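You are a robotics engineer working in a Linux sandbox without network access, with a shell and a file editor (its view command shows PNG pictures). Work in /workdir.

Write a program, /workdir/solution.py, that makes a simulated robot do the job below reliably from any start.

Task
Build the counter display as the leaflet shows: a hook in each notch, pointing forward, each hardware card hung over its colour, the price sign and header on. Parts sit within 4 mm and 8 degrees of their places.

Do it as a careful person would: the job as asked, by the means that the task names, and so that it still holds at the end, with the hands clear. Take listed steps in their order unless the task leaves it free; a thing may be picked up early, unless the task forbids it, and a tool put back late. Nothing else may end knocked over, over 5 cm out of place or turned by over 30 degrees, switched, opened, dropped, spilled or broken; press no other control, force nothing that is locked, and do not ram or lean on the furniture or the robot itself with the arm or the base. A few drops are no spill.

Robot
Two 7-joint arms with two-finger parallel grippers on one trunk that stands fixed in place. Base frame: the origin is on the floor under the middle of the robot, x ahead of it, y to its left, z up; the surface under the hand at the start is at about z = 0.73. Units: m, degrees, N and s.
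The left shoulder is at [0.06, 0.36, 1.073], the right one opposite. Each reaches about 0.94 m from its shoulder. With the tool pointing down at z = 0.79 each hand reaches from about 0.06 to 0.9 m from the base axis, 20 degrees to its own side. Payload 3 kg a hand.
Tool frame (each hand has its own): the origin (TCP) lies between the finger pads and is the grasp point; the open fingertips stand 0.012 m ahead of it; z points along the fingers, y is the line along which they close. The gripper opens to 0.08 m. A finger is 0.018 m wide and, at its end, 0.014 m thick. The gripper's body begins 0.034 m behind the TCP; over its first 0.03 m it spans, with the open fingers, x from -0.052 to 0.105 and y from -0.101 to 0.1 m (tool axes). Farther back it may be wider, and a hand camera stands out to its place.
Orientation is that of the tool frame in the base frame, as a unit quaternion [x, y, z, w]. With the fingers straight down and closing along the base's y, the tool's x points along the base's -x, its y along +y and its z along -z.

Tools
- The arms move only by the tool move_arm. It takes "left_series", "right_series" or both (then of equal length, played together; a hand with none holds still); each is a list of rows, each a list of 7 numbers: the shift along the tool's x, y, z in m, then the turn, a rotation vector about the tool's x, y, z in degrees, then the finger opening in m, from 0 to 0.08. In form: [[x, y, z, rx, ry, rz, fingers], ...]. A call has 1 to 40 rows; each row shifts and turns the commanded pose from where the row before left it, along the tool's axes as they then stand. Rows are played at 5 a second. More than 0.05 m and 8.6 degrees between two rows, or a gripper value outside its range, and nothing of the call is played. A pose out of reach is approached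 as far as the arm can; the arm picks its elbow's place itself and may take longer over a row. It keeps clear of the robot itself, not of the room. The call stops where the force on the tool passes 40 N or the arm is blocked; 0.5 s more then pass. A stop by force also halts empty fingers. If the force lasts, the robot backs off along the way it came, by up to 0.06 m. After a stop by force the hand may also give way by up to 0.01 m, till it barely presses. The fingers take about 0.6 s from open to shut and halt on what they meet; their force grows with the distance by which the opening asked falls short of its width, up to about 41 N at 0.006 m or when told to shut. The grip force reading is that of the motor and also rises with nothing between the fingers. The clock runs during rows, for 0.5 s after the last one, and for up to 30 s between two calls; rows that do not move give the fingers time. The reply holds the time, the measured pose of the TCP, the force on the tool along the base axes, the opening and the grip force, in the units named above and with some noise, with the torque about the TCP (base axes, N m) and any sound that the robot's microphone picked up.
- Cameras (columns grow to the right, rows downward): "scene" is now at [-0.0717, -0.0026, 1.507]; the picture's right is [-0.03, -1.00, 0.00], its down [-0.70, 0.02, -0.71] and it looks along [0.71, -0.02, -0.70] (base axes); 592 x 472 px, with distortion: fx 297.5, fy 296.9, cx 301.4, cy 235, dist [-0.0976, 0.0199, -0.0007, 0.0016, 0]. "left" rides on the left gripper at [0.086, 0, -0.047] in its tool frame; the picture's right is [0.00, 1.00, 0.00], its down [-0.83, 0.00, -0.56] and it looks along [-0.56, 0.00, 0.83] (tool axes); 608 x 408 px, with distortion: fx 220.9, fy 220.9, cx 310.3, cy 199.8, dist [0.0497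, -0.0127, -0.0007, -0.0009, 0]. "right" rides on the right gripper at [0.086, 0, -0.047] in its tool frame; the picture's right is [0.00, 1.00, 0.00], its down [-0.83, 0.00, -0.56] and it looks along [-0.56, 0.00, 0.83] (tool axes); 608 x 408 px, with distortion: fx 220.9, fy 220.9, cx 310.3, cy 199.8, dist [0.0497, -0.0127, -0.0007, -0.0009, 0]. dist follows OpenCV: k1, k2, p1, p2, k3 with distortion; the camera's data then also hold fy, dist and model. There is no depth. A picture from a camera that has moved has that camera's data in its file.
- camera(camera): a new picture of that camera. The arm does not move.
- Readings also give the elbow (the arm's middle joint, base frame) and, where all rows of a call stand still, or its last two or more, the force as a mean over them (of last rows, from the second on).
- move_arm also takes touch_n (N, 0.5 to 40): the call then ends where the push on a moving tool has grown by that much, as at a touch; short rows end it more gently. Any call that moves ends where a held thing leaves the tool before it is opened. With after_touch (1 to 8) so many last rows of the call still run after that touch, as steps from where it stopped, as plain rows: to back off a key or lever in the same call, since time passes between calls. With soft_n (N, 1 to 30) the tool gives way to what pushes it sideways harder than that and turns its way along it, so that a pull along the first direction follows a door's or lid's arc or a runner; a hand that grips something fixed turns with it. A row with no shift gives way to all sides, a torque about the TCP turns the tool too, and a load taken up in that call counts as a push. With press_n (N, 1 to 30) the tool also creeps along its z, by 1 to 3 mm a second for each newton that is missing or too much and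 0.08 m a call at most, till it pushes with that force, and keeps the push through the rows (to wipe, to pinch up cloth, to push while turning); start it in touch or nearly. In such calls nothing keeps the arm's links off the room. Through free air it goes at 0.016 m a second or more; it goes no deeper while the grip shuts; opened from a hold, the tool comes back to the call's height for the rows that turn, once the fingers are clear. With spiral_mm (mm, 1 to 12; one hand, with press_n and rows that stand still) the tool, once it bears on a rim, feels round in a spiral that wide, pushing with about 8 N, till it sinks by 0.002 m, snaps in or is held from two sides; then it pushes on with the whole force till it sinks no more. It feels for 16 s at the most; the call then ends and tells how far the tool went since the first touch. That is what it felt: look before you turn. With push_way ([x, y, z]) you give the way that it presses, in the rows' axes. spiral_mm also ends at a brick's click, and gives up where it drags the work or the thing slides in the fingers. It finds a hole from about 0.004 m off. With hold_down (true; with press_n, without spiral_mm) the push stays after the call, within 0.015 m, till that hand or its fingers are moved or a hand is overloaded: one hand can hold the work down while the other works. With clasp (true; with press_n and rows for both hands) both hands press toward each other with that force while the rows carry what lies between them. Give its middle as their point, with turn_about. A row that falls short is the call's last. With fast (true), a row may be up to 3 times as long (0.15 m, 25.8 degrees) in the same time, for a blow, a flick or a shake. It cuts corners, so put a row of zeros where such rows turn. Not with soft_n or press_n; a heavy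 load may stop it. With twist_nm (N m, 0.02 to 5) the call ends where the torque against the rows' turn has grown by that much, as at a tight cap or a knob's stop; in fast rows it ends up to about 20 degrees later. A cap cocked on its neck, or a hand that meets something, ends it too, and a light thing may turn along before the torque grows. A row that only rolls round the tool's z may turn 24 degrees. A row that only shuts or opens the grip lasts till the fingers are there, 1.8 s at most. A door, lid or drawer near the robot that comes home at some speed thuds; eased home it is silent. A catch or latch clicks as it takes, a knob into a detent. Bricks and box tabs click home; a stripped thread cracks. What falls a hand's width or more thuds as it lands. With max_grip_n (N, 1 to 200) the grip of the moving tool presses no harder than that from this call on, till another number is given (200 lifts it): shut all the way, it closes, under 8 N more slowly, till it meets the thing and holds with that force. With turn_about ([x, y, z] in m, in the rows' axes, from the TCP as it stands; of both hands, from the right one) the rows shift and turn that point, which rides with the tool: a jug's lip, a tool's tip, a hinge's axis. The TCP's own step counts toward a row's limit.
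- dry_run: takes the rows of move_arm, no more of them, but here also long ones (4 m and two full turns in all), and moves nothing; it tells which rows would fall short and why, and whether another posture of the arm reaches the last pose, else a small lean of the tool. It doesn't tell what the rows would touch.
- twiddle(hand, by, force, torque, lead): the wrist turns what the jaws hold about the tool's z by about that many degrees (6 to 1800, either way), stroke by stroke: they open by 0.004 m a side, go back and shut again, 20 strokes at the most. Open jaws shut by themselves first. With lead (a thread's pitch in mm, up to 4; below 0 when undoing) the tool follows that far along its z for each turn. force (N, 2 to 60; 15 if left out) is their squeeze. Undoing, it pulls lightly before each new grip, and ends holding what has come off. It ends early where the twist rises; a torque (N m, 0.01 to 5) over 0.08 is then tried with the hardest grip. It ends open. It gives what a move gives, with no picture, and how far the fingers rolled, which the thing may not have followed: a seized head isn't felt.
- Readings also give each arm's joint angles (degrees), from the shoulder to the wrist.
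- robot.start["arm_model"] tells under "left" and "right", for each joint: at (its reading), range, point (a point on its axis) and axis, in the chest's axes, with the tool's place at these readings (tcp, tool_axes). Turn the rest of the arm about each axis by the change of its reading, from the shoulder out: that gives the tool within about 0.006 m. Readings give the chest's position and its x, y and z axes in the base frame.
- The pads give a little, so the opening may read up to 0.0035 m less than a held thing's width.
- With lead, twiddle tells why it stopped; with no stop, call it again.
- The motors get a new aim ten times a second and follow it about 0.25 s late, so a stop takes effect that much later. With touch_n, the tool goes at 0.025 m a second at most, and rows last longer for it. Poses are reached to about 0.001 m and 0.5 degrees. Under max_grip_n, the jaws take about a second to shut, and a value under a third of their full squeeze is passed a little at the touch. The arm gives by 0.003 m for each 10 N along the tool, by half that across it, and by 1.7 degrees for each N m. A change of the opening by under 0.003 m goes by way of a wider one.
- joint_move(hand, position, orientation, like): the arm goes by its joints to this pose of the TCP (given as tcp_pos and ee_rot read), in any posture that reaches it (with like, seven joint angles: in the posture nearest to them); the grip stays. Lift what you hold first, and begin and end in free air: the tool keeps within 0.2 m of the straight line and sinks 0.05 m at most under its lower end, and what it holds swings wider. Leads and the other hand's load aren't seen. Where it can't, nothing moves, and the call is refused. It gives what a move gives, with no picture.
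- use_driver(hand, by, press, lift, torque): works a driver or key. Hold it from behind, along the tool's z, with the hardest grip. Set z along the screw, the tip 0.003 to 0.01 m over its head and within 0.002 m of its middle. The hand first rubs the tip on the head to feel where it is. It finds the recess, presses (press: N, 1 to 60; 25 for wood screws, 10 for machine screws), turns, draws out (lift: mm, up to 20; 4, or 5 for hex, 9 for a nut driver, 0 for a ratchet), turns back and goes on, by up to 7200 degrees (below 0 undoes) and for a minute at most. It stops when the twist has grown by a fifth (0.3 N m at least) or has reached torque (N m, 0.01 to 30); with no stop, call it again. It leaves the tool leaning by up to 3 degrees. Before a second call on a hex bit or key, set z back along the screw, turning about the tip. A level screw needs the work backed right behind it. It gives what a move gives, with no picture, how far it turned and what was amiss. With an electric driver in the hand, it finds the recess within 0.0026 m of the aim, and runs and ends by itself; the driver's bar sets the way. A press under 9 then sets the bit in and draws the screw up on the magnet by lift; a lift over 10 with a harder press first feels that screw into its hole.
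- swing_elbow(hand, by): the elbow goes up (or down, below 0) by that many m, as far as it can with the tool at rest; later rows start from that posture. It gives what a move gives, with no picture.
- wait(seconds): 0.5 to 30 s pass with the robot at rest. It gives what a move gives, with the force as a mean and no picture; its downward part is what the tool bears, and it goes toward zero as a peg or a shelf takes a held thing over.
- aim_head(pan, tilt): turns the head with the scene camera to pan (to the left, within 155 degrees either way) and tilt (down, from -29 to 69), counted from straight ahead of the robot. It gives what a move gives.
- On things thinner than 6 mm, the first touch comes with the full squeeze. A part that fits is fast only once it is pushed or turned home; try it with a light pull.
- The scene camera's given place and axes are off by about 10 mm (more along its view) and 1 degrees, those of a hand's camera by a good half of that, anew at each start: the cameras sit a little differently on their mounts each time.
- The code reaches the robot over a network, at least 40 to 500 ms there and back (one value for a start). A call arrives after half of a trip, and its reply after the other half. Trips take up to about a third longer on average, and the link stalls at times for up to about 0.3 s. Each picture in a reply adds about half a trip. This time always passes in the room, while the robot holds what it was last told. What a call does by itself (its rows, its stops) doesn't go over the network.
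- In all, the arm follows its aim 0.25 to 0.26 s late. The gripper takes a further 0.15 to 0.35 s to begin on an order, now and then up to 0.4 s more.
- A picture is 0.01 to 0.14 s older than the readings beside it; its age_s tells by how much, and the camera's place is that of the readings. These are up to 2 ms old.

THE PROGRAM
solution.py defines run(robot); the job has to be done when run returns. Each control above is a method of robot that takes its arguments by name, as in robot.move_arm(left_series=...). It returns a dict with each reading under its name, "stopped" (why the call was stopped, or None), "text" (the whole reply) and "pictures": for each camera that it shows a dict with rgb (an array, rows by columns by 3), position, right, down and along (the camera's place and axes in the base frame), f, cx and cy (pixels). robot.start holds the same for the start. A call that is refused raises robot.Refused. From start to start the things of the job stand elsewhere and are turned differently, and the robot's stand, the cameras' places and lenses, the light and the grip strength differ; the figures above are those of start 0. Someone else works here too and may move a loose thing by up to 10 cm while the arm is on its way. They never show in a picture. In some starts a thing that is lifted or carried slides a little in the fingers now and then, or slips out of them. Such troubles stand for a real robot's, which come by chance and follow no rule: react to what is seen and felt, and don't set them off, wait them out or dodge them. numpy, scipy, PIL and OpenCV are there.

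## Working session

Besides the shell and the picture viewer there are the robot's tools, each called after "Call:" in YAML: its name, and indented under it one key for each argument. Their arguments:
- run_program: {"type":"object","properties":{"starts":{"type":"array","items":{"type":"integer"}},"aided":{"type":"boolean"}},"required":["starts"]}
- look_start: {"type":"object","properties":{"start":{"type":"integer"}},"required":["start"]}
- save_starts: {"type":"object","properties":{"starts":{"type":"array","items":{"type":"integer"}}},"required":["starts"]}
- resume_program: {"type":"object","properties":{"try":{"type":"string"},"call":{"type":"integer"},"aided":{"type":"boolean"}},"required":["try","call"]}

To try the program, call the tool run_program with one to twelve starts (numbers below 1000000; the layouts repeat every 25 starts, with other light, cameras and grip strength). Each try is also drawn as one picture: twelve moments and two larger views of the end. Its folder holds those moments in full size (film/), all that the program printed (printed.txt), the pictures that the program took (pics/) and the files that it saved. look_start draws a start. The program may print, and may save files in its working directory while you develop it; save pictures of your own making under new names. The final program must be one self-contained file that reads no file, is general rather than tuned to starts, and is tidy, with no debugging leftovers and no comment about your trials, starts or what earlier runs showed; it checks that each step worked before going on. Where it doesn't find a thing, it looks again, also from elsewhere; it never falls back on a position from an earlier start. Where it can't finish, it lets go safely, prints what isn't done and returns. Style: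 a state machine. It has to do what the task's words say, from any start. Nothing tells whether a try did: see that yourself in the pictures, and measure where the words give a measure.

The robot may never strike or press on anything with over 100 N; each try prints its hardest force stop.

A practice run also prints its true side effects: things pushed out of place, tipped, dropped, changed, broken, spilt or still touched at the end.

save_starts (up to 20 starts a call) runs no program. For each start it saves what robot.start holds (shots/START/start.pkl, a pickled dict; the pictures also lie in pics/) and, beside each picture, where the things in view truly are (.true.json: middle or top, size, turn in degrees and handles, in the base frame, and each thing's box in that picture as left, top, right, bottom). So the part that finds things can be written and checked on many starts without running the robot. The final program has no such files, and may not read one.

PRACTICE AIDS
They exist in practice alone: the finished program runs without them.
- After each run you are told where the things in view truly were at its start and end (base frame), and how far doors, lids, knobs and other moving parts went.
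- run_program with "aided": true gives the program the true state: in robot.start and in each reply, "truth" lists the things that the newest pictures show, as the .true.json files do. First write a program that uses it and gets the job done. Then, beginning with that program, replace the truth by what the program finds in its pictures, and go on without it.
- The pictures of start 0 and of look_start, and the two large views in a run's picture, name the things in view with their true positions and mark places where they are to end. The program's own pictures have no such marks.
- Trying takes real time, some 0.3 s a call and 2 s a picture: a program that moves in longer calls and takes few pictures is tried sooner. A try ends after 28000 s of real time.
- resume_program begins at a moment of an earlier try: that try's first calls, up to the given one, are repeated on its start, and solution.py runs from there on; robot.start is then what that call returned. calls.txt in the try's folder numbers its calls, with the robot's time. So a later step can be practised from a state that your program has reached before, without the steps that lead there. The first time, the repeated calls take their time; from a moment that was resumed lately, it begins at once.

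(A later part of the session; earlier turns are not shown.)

```bash
cd /workdir; cat src/j_build.py
```

```text
# ---------------------------------------------------------------- the job

State = enum.Enum("State", "SURVEY SEARCH CHOOSE DRAG APPROACH GRIP LIFT ROUTE CARRY WATCH ALIGN INSERT TRUE_UP "
                           "SET_DOWN RELEASE VERIFY RECOVER INSPECT FINISH DONE")

MOST_SETBACKS, MOST_TROUBLES, MOST_SEARCHES, MOST_ROUTES = 24, 40, 4, 6
NUDGES = np.array([(0, 0), (0, 0), (1, 0), (-1, 0), (0, 1), (0, -1), (2, 0), (-2, 0), (1, 1), (-1, -1), (1, -1), (-1, 1)]) * 1.2


class Builder:
    """The state machine. Each state is a method that does one step, checks it and names the next state."""

    def __init__(self, robot):
        self.world = World()
        self.rig = Rig(robot, self.world)
        self.eyes, self.strategy = Eyes(self.rig), Strategy(self.rig)
        self.plan = self.leg = self.way_out = None
        self.surveys = self.searches = self.troubles = self.routes = self.nudges = 0
        self.inspected = False

    def run(self, state=State.SURVEY):
        while state is not State.DONE:
            try:
                state = getattr(self, state.name.lower())()
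            except Trouble as trouble:
                print(f"{state.name.lower()}: {trouble}")
                self.troubles += 1
                state = State.DONE if state is State.FINISH else State.RECOVER if self.troubles < MOST_TROUBLES else State.FINISH
        undone = [place.name for place in self.world.places if not place.part]
        print("Not done: " + ", ".join(undone) if undone else "The display is built.")

    @property
    def arm(self):
        return self.leg.arm

    @property
    def part(self):
        return self.leg.part

    @property
    def place(self):
        return self.leg.destination.place

    def survey(self):
        for arm in self.rig.arms:
            arm.park()
        self.surveys += 1
        look = self.eyes.first_survey if self.world.leaflet.pose is None else self.eyes.survey
        look(scatter=0.05 * (self.surveys > 1))
        return State.CHOOSE

    def search(self):
        """Seek the lost parts: first round where they were last seen, then all over the table."""
        self.searches += 1
        lost = [part for part in self.world.lost() if part.last_seen is not None]
        if self.searches > 1 or not lost:
            return State.SURVEY
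        self.eyes.look_around(apply(lost[0].last_seen, lost[0].shape.middle))
        return State.CHOOSE

    def choose(self):
        self.leg = None
        if self.world.lost() and self.searches < MOST_SEARCHES:
            return State.SEARCH
        for part in self.world.lost():
            part.missing = True
        self.searches = self.routes = self.nudges = 0
        empty = [place for place in self.world.places if not place.part]
        due = next((place for place in empty if place.kind is empty[0].kind and place.setbacks < MOST_SETBACKS), None)
        if due is None:
            return State.FINISH if self.inspected else State.INSPECT
        self.inspected = False
        errand = self.strategy.errand(due)
        if errand:
            due.setbacks += 1
            self.plan, self.leg = errand
            return State.APPROACH
        self.leg = self.strategy.last_resort(due)
        for part in self.world.parts:
            part.misses = part.misses[-2:]
        due.setbacks += MOST_SETBACKS // (6 if self.leg else 2)
        return State.DRAG if self.leg else State.SURVEY

    def drag(self):
        """Press the shut fingertips on the part, draw it toward the robot, and see where it has got to."""
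        arm, part, way = self.arm, self.part, self.leg.destination.way[0] * (1, 1, 0)
        arm.other.park()
        arm.fingers(0)
        arm.travel(self.leg.postures[0])
        over = part.pose @ self.leg.grip.poses[0]
        if arm.feel(over, force=2) or arm.feel(moved(over, -0.025 * Z), step=0.0013, force=2):
            arm.glide(moved(arm.aim, way), step=0.002, press_n=3, push_way=(-arm.pose[2, :3]).tolist())
            part.pose = moved(part.pose, way)
        arm.feel(moved(arm.pose, 0.02 * Z), force=10)
        arm.withdraw(STANDOFF)
        self.eyes.look_around(part.middle)
        return State.CHOOSE

    def missed(self, why):
        return Trouble(f"the {self.part.name} {why}")

    def approach(self):
        """Bring the open hand up to the part, and see that the part is where it was thought to be."""
        arm, part, grip, expected = self.arm, self.part, self.leg.grip, self.part.pose
        arm.other.park()
        postures, costs = arm.reach(site_of(self.world, part).paths(grip.takes), self.world.obstacles(part))
        arm.fingers(grip.spans[0] + 2 * FINGER_SPARE)
        way = arm.route(postures[0, 0]) if np.isfinite(costs[0]) else None
        if way is None:
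            raise self.missed("is out of reach")
        arm.follow(way)
        self.eyes.glance(arm)
        self.eyes.locate(part, busy=arm)
        if part.pose is None or not within(part.miss(expected), 0.0035, 6):
            self.world.take_stock()
            return State.CHOOSE
        arm.other.park()
        if arm.feel(part.pose @ grip.takes[0] @ shift(z=-0.028)):
            raise self.missed("is not free to be taken")
        self.eyes.shoot(arm).play = 0.1
        if not self.eyes.confirm(part, least=-0.6) or not within(part.miss(expected), 0.005, 9):
            raise self.missed("is not where it was")
        return State.GRIP

    def grip(self):
        arm, part, grip = self.arm, self.part, self.leg.grip
        target = part.pose @ grip.takes[0]
        if arm.feel(target @ shift(z=-0.004)) or arm.feel(target, step=0.0013, force=3):
            if (inv(target) @ arm.pose)[2, 3] < -0.003:
                raise self.missed("is not free to be taken")
            arm.glide(arm.pose @ shift(z=-0.0004))
        else:
            arm.settle(target, 0.0005)
        arm.fingers(0)
        width, straight, askew = arm.width, grip.widths[0], grip.spans[0]
        if not straight - PAD_GIVE < width < askew + 0.002:
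            arm.fingers(max(askew, width) + 2 * FINGER_SPARE)
            raise self.missed(f"is not in the fingers as it should be: they stand at {1000 * width:.1f} mm")
        self.way_out = site_of(self.world, part).way
        self.world.vacate(part)
        tool = between(grip.poses[0], grip.takes[0], np.clip((width - straight) / (askew - straight + 1e-6), 0, 1))
        arm.hold(part, grip.but(widths=np.maximum(grip.widths, width)), tool @ shift(z=(inv(target) @ arm.pose)[2, 3]))
        return State.LIFT

    def lift(self):
        start = self.arm.pose
        if self.arm.feel(*[moved(start, offset) for offset in self.way_out], force=10):
            self.arm.feel(start)
            self.arm.release()
            raise self.missed("is caught on something")
        self.eyes.check_hold(self.arm)
        return State.ROUTE

    def route(self):
        """See where the part can go as it now sits in the fingers; after many attempts, any free spot will do."""
        self.routes += 1
        planner = self.strategy.planner(self.part)
        errand = first_of([functools.partial(planner.onward, self.leg.destination), self.plan] * (self.routes <= MOST_ROUTES)
                          + [planner.anywhere] * (self.routes <= MOST_ROUTES + 3))
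        if not errand:
            self.let_go(self.arm)
            raise Trouble(f"there is nowhere to bring the {self.part.name}")
        self.leg = errand[1]
        return State.CARRY

    def carry(self):
        self.arm.other.park()
        self.arm.travel(self.leg.postures[-1])
        if self.eyes.check_hold(self.arm):
            return State.ROUTE
        return State.WATCH if self.place else State.SET_DOWN

    def watch(self):
        """Let the other hand look on while the part goes in."""
        arm, site = self.arm, self.leg.destination
        room = sum((arm.links(q) + arm.hand().carried(T) for q, T in zip(self.leg.postures, site.paths(arm.grip.poses)[0])), Boxes())
        self.eyes.watch(arm, site, room)
        return State.ROUTE if self.eyes.check_hold(arm, self.place) else State.ALIGN

    def tool_for(self, offset):
        """The tool's pose with the held part at this offset from its seat, and nudged as it is to be by now."""
        nudge = NUDGES[self.nudges % len(NUDGES)] @ np.diag(self.place.play)[self.place.play > 0]
        return self.part.nearest(self.world.seat(self.place) @ pose(offset + nudge)) @ self.arm.grip.poses[0]

    def back_out(self, way):
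        """Draw the part out of its place along what is left of this way."""
        depth = np.linalg.norm(self.arm.pose[:3, 3] - self.tool_for(0)[:3, 3])
        self.arm.feel(*[self.tool_for(offset) for offset in way if np.linalg.norm(offset) > depth], force=15)

    def align(self):
        """Line the part up with its place by sight, just before it would touch."""
        arm, mouth = self.arm, self.place.way[-2]
        if not arm.feel(self.tool_for(mouth)):
            arm.settle(self.tool_for(mouth))
            if not self.eyes.check_hold(arm, self.place):
                arm.settle(self.tool_for(mouth))
                return State.INSERT
        self.back_out(self.place.way)
        return State.ROUTE

    def sunk(self):
        """The held part's height over its seat if it seems to be below it, and so must have slid up in the fingers."""
        return min(self.part.middle[2] - apply(self.world.seat(self.place), self.part.shape.middle)[2], 0)

    def insert(self):
        """Feel the part in, and see that it is in; if it meets a rim, try a little to the side."""
        arm, place = self.arm, self.place
        way = (*place.way[-3::-1], Z * (place.drop or -0.02))
        rests = arm.feel(*[self.tool_for(offset) for offset in way], step=0.0015, force=place.force) and not place.drop
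        if gap(arm.pose, self.tool_for(Z * (self.sunk() if rests else place.drop)))[0] < 0.0045:
            self.eyes.check_hold(arm, place)
            if place.kind is CARD:
                arm.feel(self.tool_for(Z * place.drop), step=0.0015, force=place.force)
            if within(self.part.miss(self.world.seat(place) @ shift(z=self.sunk() if rests else place.drop)), 0.0045, 7):
                return State.TRUE_UP if place.kind in (CROSSBAR, HEADER) else State.RELEASE
        self.back_out(place.way[:-1])
        self.nudges += 1
        if self.nudges >= len(NUDGES):
            raise self.missed("does not go into its place")
        return State.ALIGN

    def true_up(self):
        """Rock the posts back and upright again: with their feet at the front of the sockets, the cards cannot lean them."""
        arm, back = self.arm, self.world.plinth[:3, 0]
        upright = moved(arm.pose, back * (back @ (apply(self.world.plinth @ self.place.home, self.part.shape.middle) - self.part.middle)))
        arm.feel(moved(upright, 0.0055 * back + 0.001 * Z), step=0.0008, force=4)
        arm.glide(moved(upright, 0.0005 * back), step=0.0015)
        return State.RELEASE

    def set_down(self):
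        self.arm.other.park()
        target = self.leg.destination.pose @ self.arm.grip.poses[0]
        if not self.arm.feel(moved(target, 0.005 * Z), force=3):
            self.arm.feel(moved(target, -0.015 * Z), step=0.0013, force=2.5)
        return State.RELEASE

    def release(self):
        self.arm.release()
        if self.arm.withdraw(STANDOFF):
            raise Trouble("the hand has met something as it drew back")
        return State.VERIFY

    def verify(self):
        """See that the part has come to rest where it should."""
        part, place, let_go = self.part, self.place, self.part.pose
        self.eyes.glance(self.arm)
        if place:
            part.pose = part.nearest(self.world.rest(place))
            self.eyes.gauge(place, {})
        self.eyes.locate(part, let_go)
        if part.pose is None:
            raise Trouble(f"the {part.name} is not where it was let go")
        if place:
            place.tries += 1
            well = self.eyes.sits_well(part, place, place.tries < 3)
            if not well:
                self.eyes.look_at_part(part)
                well = self.eyes.sits_well(part, place, place.tries < 3)
            if well:
                place.fill(part)
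            else:
                print(f"the {part.name} sits badly and is taken again")
        return State.CHOOSE

    def recover(self):
        """Get the hands free, with any part set down, and have a fresh look."""
        leg = self.leg
        if leg:
            leg.part.misses.append(leg.grip.takes[0])
        if leg and leg.arm.load:
            if self.place:
                self.back_out(self.place.way)
            leg.arm.feel(moved(leg.arm.pose, 0.02 * Z))
            self.routes = max(self.routes, MOST_ROUTES)
            return State.ROUTE
        self.leg = None
        if self.world.leaflet.pose is None:
            return State.SURVEY
        if leg and not leg.arm.parked_now():
            leg.arm.withdraw(0.05)
            if leg.part.pose is not None:
                self.eyes.look_around(leg.part.middle)
        return State.CHOOSE

    def let_go(self, arm):
        """Lower the held part till it touches, and open the fingers."""
        part = arm.load
        arm.feel(moved(arm.pose, Z * (TABLE_HEIGHT - apply(part.pose, part.shape.corners)[:, 2].min())), force=3)
        arm.release()
        self.world.lose(part)

    def inspect(self):
        """Look the finished display over."""
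        self.eyes.views = []
        for side in (1, 1, -1, -1):
            self.eyes.look_at(apply(self.world.board, [(0.04, side * y, z) for y in (0.03, 0.1, 0.15) for z in (0.05, 0.13, 0.19)]), 0.22)
        self.eyes.update([place.part for place in self.world.places if place.part])
        for place in self.world.places:
            if place.part and place.kind is CARD and not self.eyes.sits_well(place.part, place, strictly=False):
                place.part = None
        self.inspected = True
        return State.CHOOSE

    def finish(self):
        for arm in self.rig.arms:
            if arm.load:
                self.let_go(arm)
                arm.withdraw(STANDOFF)
        for arm in self.rig.arms:
            arm.park()
        return State.DONE


def run(robot):
    Builder(robot).run()
```

```bash
cd /workdir; grep -n "price sign" runs/017_start106/printed.txt | cut -c1-200; grep -n "price sign" runs/017_start116/printed.txt | cut -c1-200
```

```text
2:  board [ 725.  -130.8  740.5] crossbar[-61   0  21]; header[-125    0   34]; post[100 241  96]; post[100 321  96]; price sign[-100 -300   21]; red card[ -80 -232    7]; yellow card[  44 -241    7];
44:LEG price sign: hook[138 267  12] w3~~ left (tilt 25 az -74 cam +0.4) -> [-15. 250.  12.] (tilt 25 az 30 cam +0.4) real 460 cpu 48
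55:LEG price sign: price sign[-100 -300   21] w4 right (tilt 0 az 16 cam -0.0) -> price sign (tilt 0 az 78 cam -0.0) real 520 cpu 50
57:    follow #164 price sign 1v trust 3.1 g/a 3.9 a 742 e 0.90/305 d 0.6 moved 0.4 0.2 err [-0.5 -0.5  0.6] (yaw -90.0 tilt 0)
58:    follow #166 price sign 2v trust 3.1 g/a 3.4 a 1961 e 0.87/597 d 0.5 moved 0.2 0.1 err [-0.5 -0.7  0.7] (yaw -90.0 tilt 0)
91:    follow #251 price sign 2v trust 2.9 g/a 4.1 a 1628 e 0.84/450 d 1.2 moved 2.0 0.7 err [-0.2 -1.6  1.8] (yaw -90.0 tilt 0)
306:    follow #681 price sign 3v trust 0.6 g/a 1.1 a 2292 e 0.51/526 d 0.9 moved 1.0 2.6 err [-3.1 -3.6  2.5] (yaw -90.0 tilt 10)
385:    follow #833 price sign 4v trust 1.8 g/a 3.4 a 2857 e 0.66/567 d 0.8 moved 4.7 8.8 err [-0.8  0.2  0.9] (yaw -90.0 tilt 9)
2:  board [725.5 -80.9 740.1] crossbar[-61   0  20]; header[-126    0   33]; post[ 99 241  96]; post[ 99 321  96]; price sign[-100 -300   21]; red card[ 173 -117    7]; yellow card[ 129 -399    8]; bl
89:LEG price sign: price sign[-100 -300   21] w4 right (tilt 0 az 166 cam +0.0) -> price sign (tilt 0 az 65 cam -0.0) real 612 cpu 59
91:    follow #224 price sign 1v trust 3.0 g/a 2.7 a 855 e 0.89/308 d 0.6 moved 1.0 0.3 err [-0.4 -1.8  0.1] (yaw -90.0 tilt 0)
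92:    follow #226 price sign 2v trust 3.0 g/a 2.0 a 2193 e 0.87/610 d 0.5 moved 0.1 0.1 err [-0.4 -1.9  0.1] (yaw -90.0 tilt 0)
110:    follow #268 price sign 2v trust 3.1 g/a 4.4 a 1329 e 0.88/411 d 1.2 moved 0.2 0.7 err [ 0.3 -0.4 -0.2] (yaw 90.0 tilt 0)
```

```bash
cd /workdir; sed -n 55,92p runs/017_start106/printed.txt | cut -c1-190; echo ...; sed -n 255,312p runs/017_start106/printed.txt | cut -c1-190
```

```text
LEG price sign: price sign[-100 -300   21] w4 right (tilt 0 az 16 cam -0.0) -> price sign (tilt 0 az 78 cam -0.0) real 520 cpu 50
  approach #160 t=309
    follow #164 price sign 1v trust 3.1 g/a 3.9 a 742 e 0.90/305 d 0.6 moved 0.4 0.2 err [-0.5 -0.5  0.6] (yaw -90.0 tilt 0)
    follow #166 price sign 2v trust 3.1 g/a 3.4 a 1961 e 0.87/597 d 0.5 moved 0.2 0.1 err [-0.5 -0.7  0.7] (yaw -90.0 tilt 0)
    hand #174 1v trust 2.5 g/a 2.2 a 1748 e 0.94/253 d 1.1 slid [-0.1  0.  -0.4  0.  -0.4  0. ] err [-0.4 -0.8  1. ] (yaw -90.0 tilt 0)
  carry #174 t=331
    hand #178 1v trust 3.2 g/a 3.1 a 1711 e 0.91/252 d 1.1 slid [-1.   0.   0.   0.  -0.8  0. ] err [0.2 0.5 0.5] (yaw -90.0 tilt 0)
  watch #178 t=336
    observer dist 268 elev 17 az 119 along-y 0.47
    hand #181 2v trust 2.6 g/a 2.2 a 2480 e 0.82/407 d 1.0 slid [-0.4 -0.  -0.3  0.1 -0.3  0.1] err [ 0.3 -0.2  0.8] (yaw -90.0 tilt 0)
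    gauge 2v seat [ 0.3  0.4  0.  -0.1  0.6 -0.1] part-seat [-1.7 -1.6 37.5  0.1 -0.9  0.2] d 0.8 err [ 0.3 -1.9  1.1] (yaw -90.0 tilt 0)
    hand #187 2v trust 2.7 g/a 2.3 a 2428 e 0.83/402 d 1.0 slid [-0.9  0.  -0.   0.   0.   0. ] err [-0.1 -0.5  0.9] (yaw -90.0 tilt 1)
    gauge 2v seat [ 0.1  0.3  0.1 -0.1  0.5 -0.1] part-seat [-0.5 -1.3 13.9 -1.   0.3  0.1] d 0.8 err [-0.1 -2.7  0.5] (yaw -90.0 tilt 1)
    touch #191 short [ 0.4  0.  28.4] F [-0.7 -0.1  0.3] [7. 3. 0.]
    hand #198 2v trust 2.6 g/a 2.5 a 2471 e 0.80/406 d 1.2 slid [-1.3  0.  -0.6  0.  -0.7 -0. ] err [-0.1 -0.8  1.1] (yaw -90.0 tilt 1)
    hand #198 2v trust 2.7 g/a 2.3 a 2467 e 0.82/403 d 1.0 slid [-1.1 -0.  -0.1  0.   0.6 -0. ] err [-0.1  0.1  1.3] (yaw -90.0 tilt 1)
    gauge 2v seat [ 0.3  0.5  0.2 -0.1  0.5 -0.1] part-seat [-0.7  0.5 15.1  0.2  0.3 -0.2] d 0.8 err [-0.1 -1.7  0.9] (yaw -90.0 tilt 1)
    touch #202 short [-0.   0.8 28.6] F [ 0.7 -0.3  0.1] [-6. -1.  0.]
    hand #209 2v trust 2.7 g/a 2.5 a 2459 e 0.82/404 d 1.0 slid [-2.4  0.  -0.2 -0.  -0.4  0. ] err [-0.2 -0.1  1.4] (yaw -90.0 tilt 1)
    hand #209 2v trust 2.7 g/a 2.5 a 2461 e 0.82/404 d 1.0 slid [ 0.1  0.  -0.   0.  -0.   0. ] err [-0.2 -0.1  1.5] (yaw -90.0 tilt 1)
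    gauge 2v seat [ 0.4  0.4  0.1 -0.1  0.6 -0.1] part-seat [ 0.9  0.5 15.8  0.   0.1 -0.1] d 0.8 err [-0.2 -1.9  1.4] (yaw -90.0 tilt 1)
    touch #213 short [-0.2 -0.3 27.9] F [-0.1  0.1 -0.4] [-4.  0.  0.]
    hand #219 2v trust 2.8 g/a 2.6 a 2484 e 0.83/409 d 1.2 slid [ 0.2  0.  -0.1 -0.  -0.4  0. ] err [-0.1 -1.4  0.8] (yaw -90.0 tilt 1)
    gauge 2v seat [ 0.5  0.3  0.2 -0.1  0.5 -0.1] part-seat [-1.  -1.4 14.7 -0.3  0.2 -0.1] d 0.8 err [-0.2 -2.8  0.4] (yaw -90.0 tilt 1)
    touch #223 short [ 1.1  0.7 28.5] F [-0.4 -0.2  0.6] [ 4. -1.  2.]
    hand #230 2v trust 2.8 g/a 2.5 a 2499 e 0.83/404 d 1.1 slid [-2.2  0.   0.3  0.  -0.1 -0. ] err [-0.3 -1.3  0.9] (yaw -90.0 tilt 1)
    hand #230 2v trust 2.8 g/a 2.6 a 2502 e 0.83/406 d 1.0 slid [-0.3 -0.  -0.  -0.  -0.1 -0. ] err [-0.3 -1.   0.9] (yaw -90.0 tilt 1)
    gauge 2v seat [ 0.4  0.5  0.1 -0.1  0.5 -0.1] part-seat [-0.1  2.5 14.7  0.1 -0.4  0. ] d 0.8 err [-0.3 -2.8  0.3] (yaw -90.0 tilt 1)
    touch #234 short [ 0.3 -0.2 27.8] F [0.6 0.  0. ] [2. 0. 3.]
    hand #241 2v trust 2.8 g/a 2.5 a 2459 e 0.83/402 d 1.1 slid [-0.6  0.  -0.7  0.1 -0.9 -0. ] err [ 0.  -1.2  0.9] (yaw -90.0 tilt 1)
    gauge 2v seat [ 0.2  0.1  0.  -0.1  0.5 -0. ] part-seat [-0.6 -2.4 14.7  0.1  0.3 -0.1] d 0.8 err [ 0.  -3.   0.3] (yaw -90.0 tilt 1)
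    touch #245 short [ 0.4 -0.6 19.4] F [ 0.1 -0.5  0.3] [-2.  3. -3.]
    hand #247 2v trust 2.4 g/a 2.1 a 2269 e 0.84/336 d 1.3 slid [-1.3  0.  -1.2  0.  -1.  -0. ] err [-0.3 -1.7  1.1] (yaw -90.0 tilt 1)
    hand #247 2v trust 2.5 g/a 2.2 a 2260 e 0.84/335 d 1.3 slid [-0.6 -0.   0.2 -0.  -0.2 -0. ] err [-0.3 -1.   0.9] (yaw -90.0 tilt 1)
    gauge 2v seat [ 0.4  0.3 -0.2 -0.   0.5 -0. ] part-seat [ 0.1 -2.1  1.7  0.2 -0.1  0.1] d 0.8 err [-0.3 -2.6  2. ] (yaw -90.0 tilt 1)
  verify #249 t=420
    follow #251 price sign 2v trust 2.9 g/a 4.1 a 1628 e 0.84/450 d 1.2 moved 2.0 0.7 err [-0.2 -1.6  1.8] (yaw -90.0 tilt 0)
    gauge 2v seat [-0.5  0.1  0.2 -0.2  0.7 -0.1] part-seat [-0.  -2.3  1.1  0.  -0.8 -0. ] d 0.6 err [-0.2 -3.   1.7] (yaw -90.0 tilt 0)
...
    hand #576 2v trust 2.5 g/a 3.0 a 11018 e 0.68/802 d 0.8 slid [-0.3 -0.  -0.  -0.2 -0.5  0.1] err [ 0.2 -0.4  1.2] (yaw 89.0 tilt 3)
    gauge 2v seat [ 2.3  1.1  0.1  0.9 -2.8 -0.3] part-seat [-38.9   0.2  10.9  -0.4  -0.8  -0.7] d 0.7 err [ 0.1 -0.4  1.1] (yaw 89.0 tilt 3)
    hand #582 2v trust 2.8 g/a 3.1 a 10895 e 0.73/714 d 0.8 slid [-0.   0.  -0.8 -0.1 -1.4  0.1] err [-0.2  0.3  0.2] (yaw 90.0 tilt 2)
    gauge 2v seat [ 3.2  1.7 -0.5  1.8 -3.8  0.2] part-seat [-2.1 -0.5  1.9 -1.2  1.9 -0.4] d 0.7 err [0.1 0.3 0.3] (yaw 90.0 tilt 2)
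  verify #585 t=964
    follow #587 yellow card 2v trust 3.0 g/a 3.3 a 7653 e 0.76/845 d 0.3 moved 2.7 3.1 err [ 0.2 -1.1  1. ] (yaw 90.0 tilt 3)
    gauge 2v seat [ 2.3 -0.  -0.7  0.4 -5.  -1.5] part-seat [-2.3 -1.3 -1.2  2.6  4.   1.2] d 0.3 err [ 0.2 -1.1  0.9] (yaw 90.0 tilt 3)
LEG blue card: blue card[ -35 -379   12] w46 right (tilt 10 az 169 cam -0.2) -> blue card (tilt 75 az -2 cam +1.0) real 1806 cpu 116
  approach #587 t=964
   ! slow joint_move #588 dq 87 extra 1.4 cpu 0.5 w 29
    follow #593 blue card 1v trust 3.6 g/a 4.1 a 8122 e 0.86/508 d 0.4 moved 0.7 0.5 err [-0.6 -1.1  2.1] (yaw 86.0 tilt 84)
    follow #595 blue card 2v trust 3.6 g/a 4.1 a 19338 e 0.86/987 d 0.2 moved 0.1 0.1 err [-0.5 -1.1  1.9] (yaw 86.0 tilt 84)
    hand #603 1v trust 3.0 g/a 2.8 a 14826 e 0.77/415 d 0.9 slid [ 0.6  0.   0.  -0.2  0.3 -0.1] err [-1.3  0.1  1.3] (yaw 86.0 tilt 84)
  carry #603 t=992
    hand #608 1v trust 2.4 g/a 2.5 a 16064 e 0.68/421 d 0.9 slid [ 3.3  0.  -1.1  0.4 -1.   0.2] err [-1.8  0.3  1.6] (yaw 88.0 tilt 1)
    observer dist 222 elev 36 az 120 along-y 0.68
    hand #611 2v trust 2.5 g/a 2.7 a 16361 e 0.68/761 d 0.8 slid [ 2.8  0.5  1.1 -1.   0.8 -0.4] err [-0.2 -0.1  0.7] (yaw 88.0 tilt 1)
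    hand #611 2v trust 2.7 g/a 2.7 a 16433 e 0.71/752 d 0.8 slid [-0.  -0.  -0.1  0.9 -0.1  0.3] err [-0.2 -0.1  0.7] (yaw 88.0 tilt 1)
  watch #611 t=1005
    observer dist 232 elev 33 az 52 along-y 0.67
    hand #617 2v trust 2.7 g/a 2.5 a 16829 e 0.71/774 d 0.8 slid [ 0.2 -0.6  0.  -0.2  0.1  0.1] err [-0.2  0.5  0.8] (yaw 88.0 tilt 1)
    gauge 2v seat [ 3.9  0.2 -1.8 -0.6 -6.7 -0.8] part-seat [-59.2   0.   21.8  -0.3   5.6  -0.9] d 0.6 err [-0.3  0.5  1.1] (yaw 88.0 tilt 1)
    hand #623 2v trust 2.7 g/a 2.5 a 16192 e 0.71/740 d 0.8 slid [ 0.2 -0.   0.3  0.5 -0.  -0. ] err [ 0.1 -0.4  1.5] (yaw 89.0 tilt 6)
    gauge 2v seat [ 3.8  0.2 -1.4 -0.4 -6.1 -0.5] part-seat [-40.4   0.8   8.3   0.4  -0.1  -0.2] d 0.7 err [-0.2 -0.4  1.6] (yaw 89.0 tilt 6)
    hand #627 2v trust 2.9 g/a 2.7 a 14406 e 0.75/636 d 0.8 slid [-0.5 -0.   0.1 -0.4 -0.1  0. ] err [0.3 0.2 1.3] (yaw 90.0 tilt 6)
    gauge 2v seat [ 4.1  0.5 -2.   0.1 -6.9 -0.4] part-seat [-0.9 -0.5  1.5 -0.7  0.6 -0.1] d 0.7 err [0.1 0.1 1.5] (yaw 90.0 tilt 6)
  verify #630 t=1037
    follow #632 blue card 2v trust 2.6 g/a 3.1 a 9378 e 0.70/789 d 0.3 moved 1.1 1.9 err [-0.7 -1.5  1.2] (yaw 90.0 tilt 2)
    gauge 2v seat [ 4.8 -0.2 -2.2 -0.1 -7.9 -1.3] part-seat [-3.9 -0.5  0.8  0.6  5.1  1.3] d 0.3 err [-0.1 -1.5  1.1] (yaw 90.0 tilt 2)
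LEG green card: green card[ 182 -340    4] w44~ right (tilt 21 az -1 cam +0.4) -> [-120.  275.    7.] (tilt 45 az 30 cam +0.7) real 1924 cpu 123
  approach #632 t=1037
    follow #638 green card 1v trust 3.4 g/a 2.5 a 7704 e 0.82/645 d 0.5 moved 0.7 1.0 err [-0.6 -1.2  0.7] (yaw -2.0 tilt 90)
    follow #640 green card 2v trust 3.4 g/a 2.5 a 18690 e 0.82/1118 d 0.3 moved 0.3 0.3 err [-0.5 -1.3  1. ] (yaw -2.0 tilt 90)
    hand #648 1v trust 3.2 g/a 2.7 a 12406 e 0.81/474 d 1.1 slid [ 0.2  0.2 -0.4  0.1  0.9 -0.1] err [-0.6  0.1  1. ] (yaw -2.0 tilt 89)
  carry #648 t=1067
    hand #652 1v trust 3.1 g/a 2.0 a 12295 e 0.86/474 d 1.0 slid [-0.4  0.1  0.9  0.  -0.7  0.1] err [-0.3 -0.5  0.9] (yaw 30.0 tilt 89)
  set_down #652 t=1076
    touch #654 short [-0.3 -0.6 15.9] F [-0.8 -0.1 -0.4] [ 0. -1. -3.]
  verify #656 t=1086
    follow #657 green card 1v trust 2.6 g/a 3.2 a 7812 e 0.70/646 d 0.2 moved 1.1 0.3 err [-0.1 -1.3  2.2] (yaw 30.0 tilt 90)
LEG green card: green card[-119  274    9] w46 right (tilt 15 az 120 cam -0.3) -> green card (tilt 78 az -1 cam +1.0) real 1989 cpu 127
  approach #657 t=1086
    follow #660 green card 1v trust 3.2 g/a 3.4 a 7793 e 0.81/508 d 0.3 moved 0.4 0.1 err [-0.1 -1.4  1.8] (yaw 30.0 tilt 90)
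    follow #662 green card 2v trust 3.3 g/a 3.4 a 18564 e 0.81/991 d 0.2 moved 0.1 0.0 err [-0.  -1.4  1.7] (yaw 30.0 tilt 90)
    hand #670 1v trust 2.6 g/a 2.3 a 13853 e 0.71/422 d 0.9 slid [-0.2  0.   0.6 -0.2  0.   0.2] err [0.1 0.3 1. ] (yaw 30.0 tilt 90)
  carry #670 t=1106
   ! call 673 joint_move stopped (right hand): the held thing left the tool; the commanded pose is now the measured one ['heard: thud']
carry: the green card has slipped out of the right hand
  recover #673 t=1115
  search #674 t=1118
    follow #681 header 3v trust 1.6 g/a 3.5 a 15083 e 0.61/2283 d 0.5 moved 0.6 0.3 err [-0.  -0.8  0.8] (yaw -90.0 tilt 0)
    follow #681 price sign 3v trust 0.6 g/a 1.1 a 2292 e 0.51/526 d 0.9 moved 1.0 2.6 err [-3.1 -3.6  2.5] (yaw -90.0 tilt 10)
    follow #681 hook 3v trust 1.4 g/a 3.0 a 4486 e 0.59/767 d 0.6 moved 1.0 2.2 err [ 1.3 -0.9  2. ] (yaw -90.0 tilt 6)
LEG green card: header[-125    0   33] w6 left (tilt 0 az 9 cam +0.0) -> [-150.  200.   33.] (tilt 0 az 175 cam +0.0) real 2052 cpu 135
  approach #681 t=1130
    follow #686 header 1v trust 3.4 g/a 3.6 a 4548 e 0.92/613 d 0.8 moved 0.2 0.2 err [-0.  -0.9  0.6] (yaw -90.0 tilt 0)
    follow #688 header 2v trust 3.4 g/a 3.9 a 11929 e 0.91/1162 d 0.7 moved 0.1 0.0 err [ 0.1 -0.9  0.6] (yaw -90.0 tilt 0)
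    hand #696 1v trust 3.3 g/a 3.7 a 12260 e 0.92/311 d 1.6 slid [0.4 0.  0.2 0.  0.2 0.1] err [0.6 0.2 0.8] (yaw -90.0 tilt 0)
```

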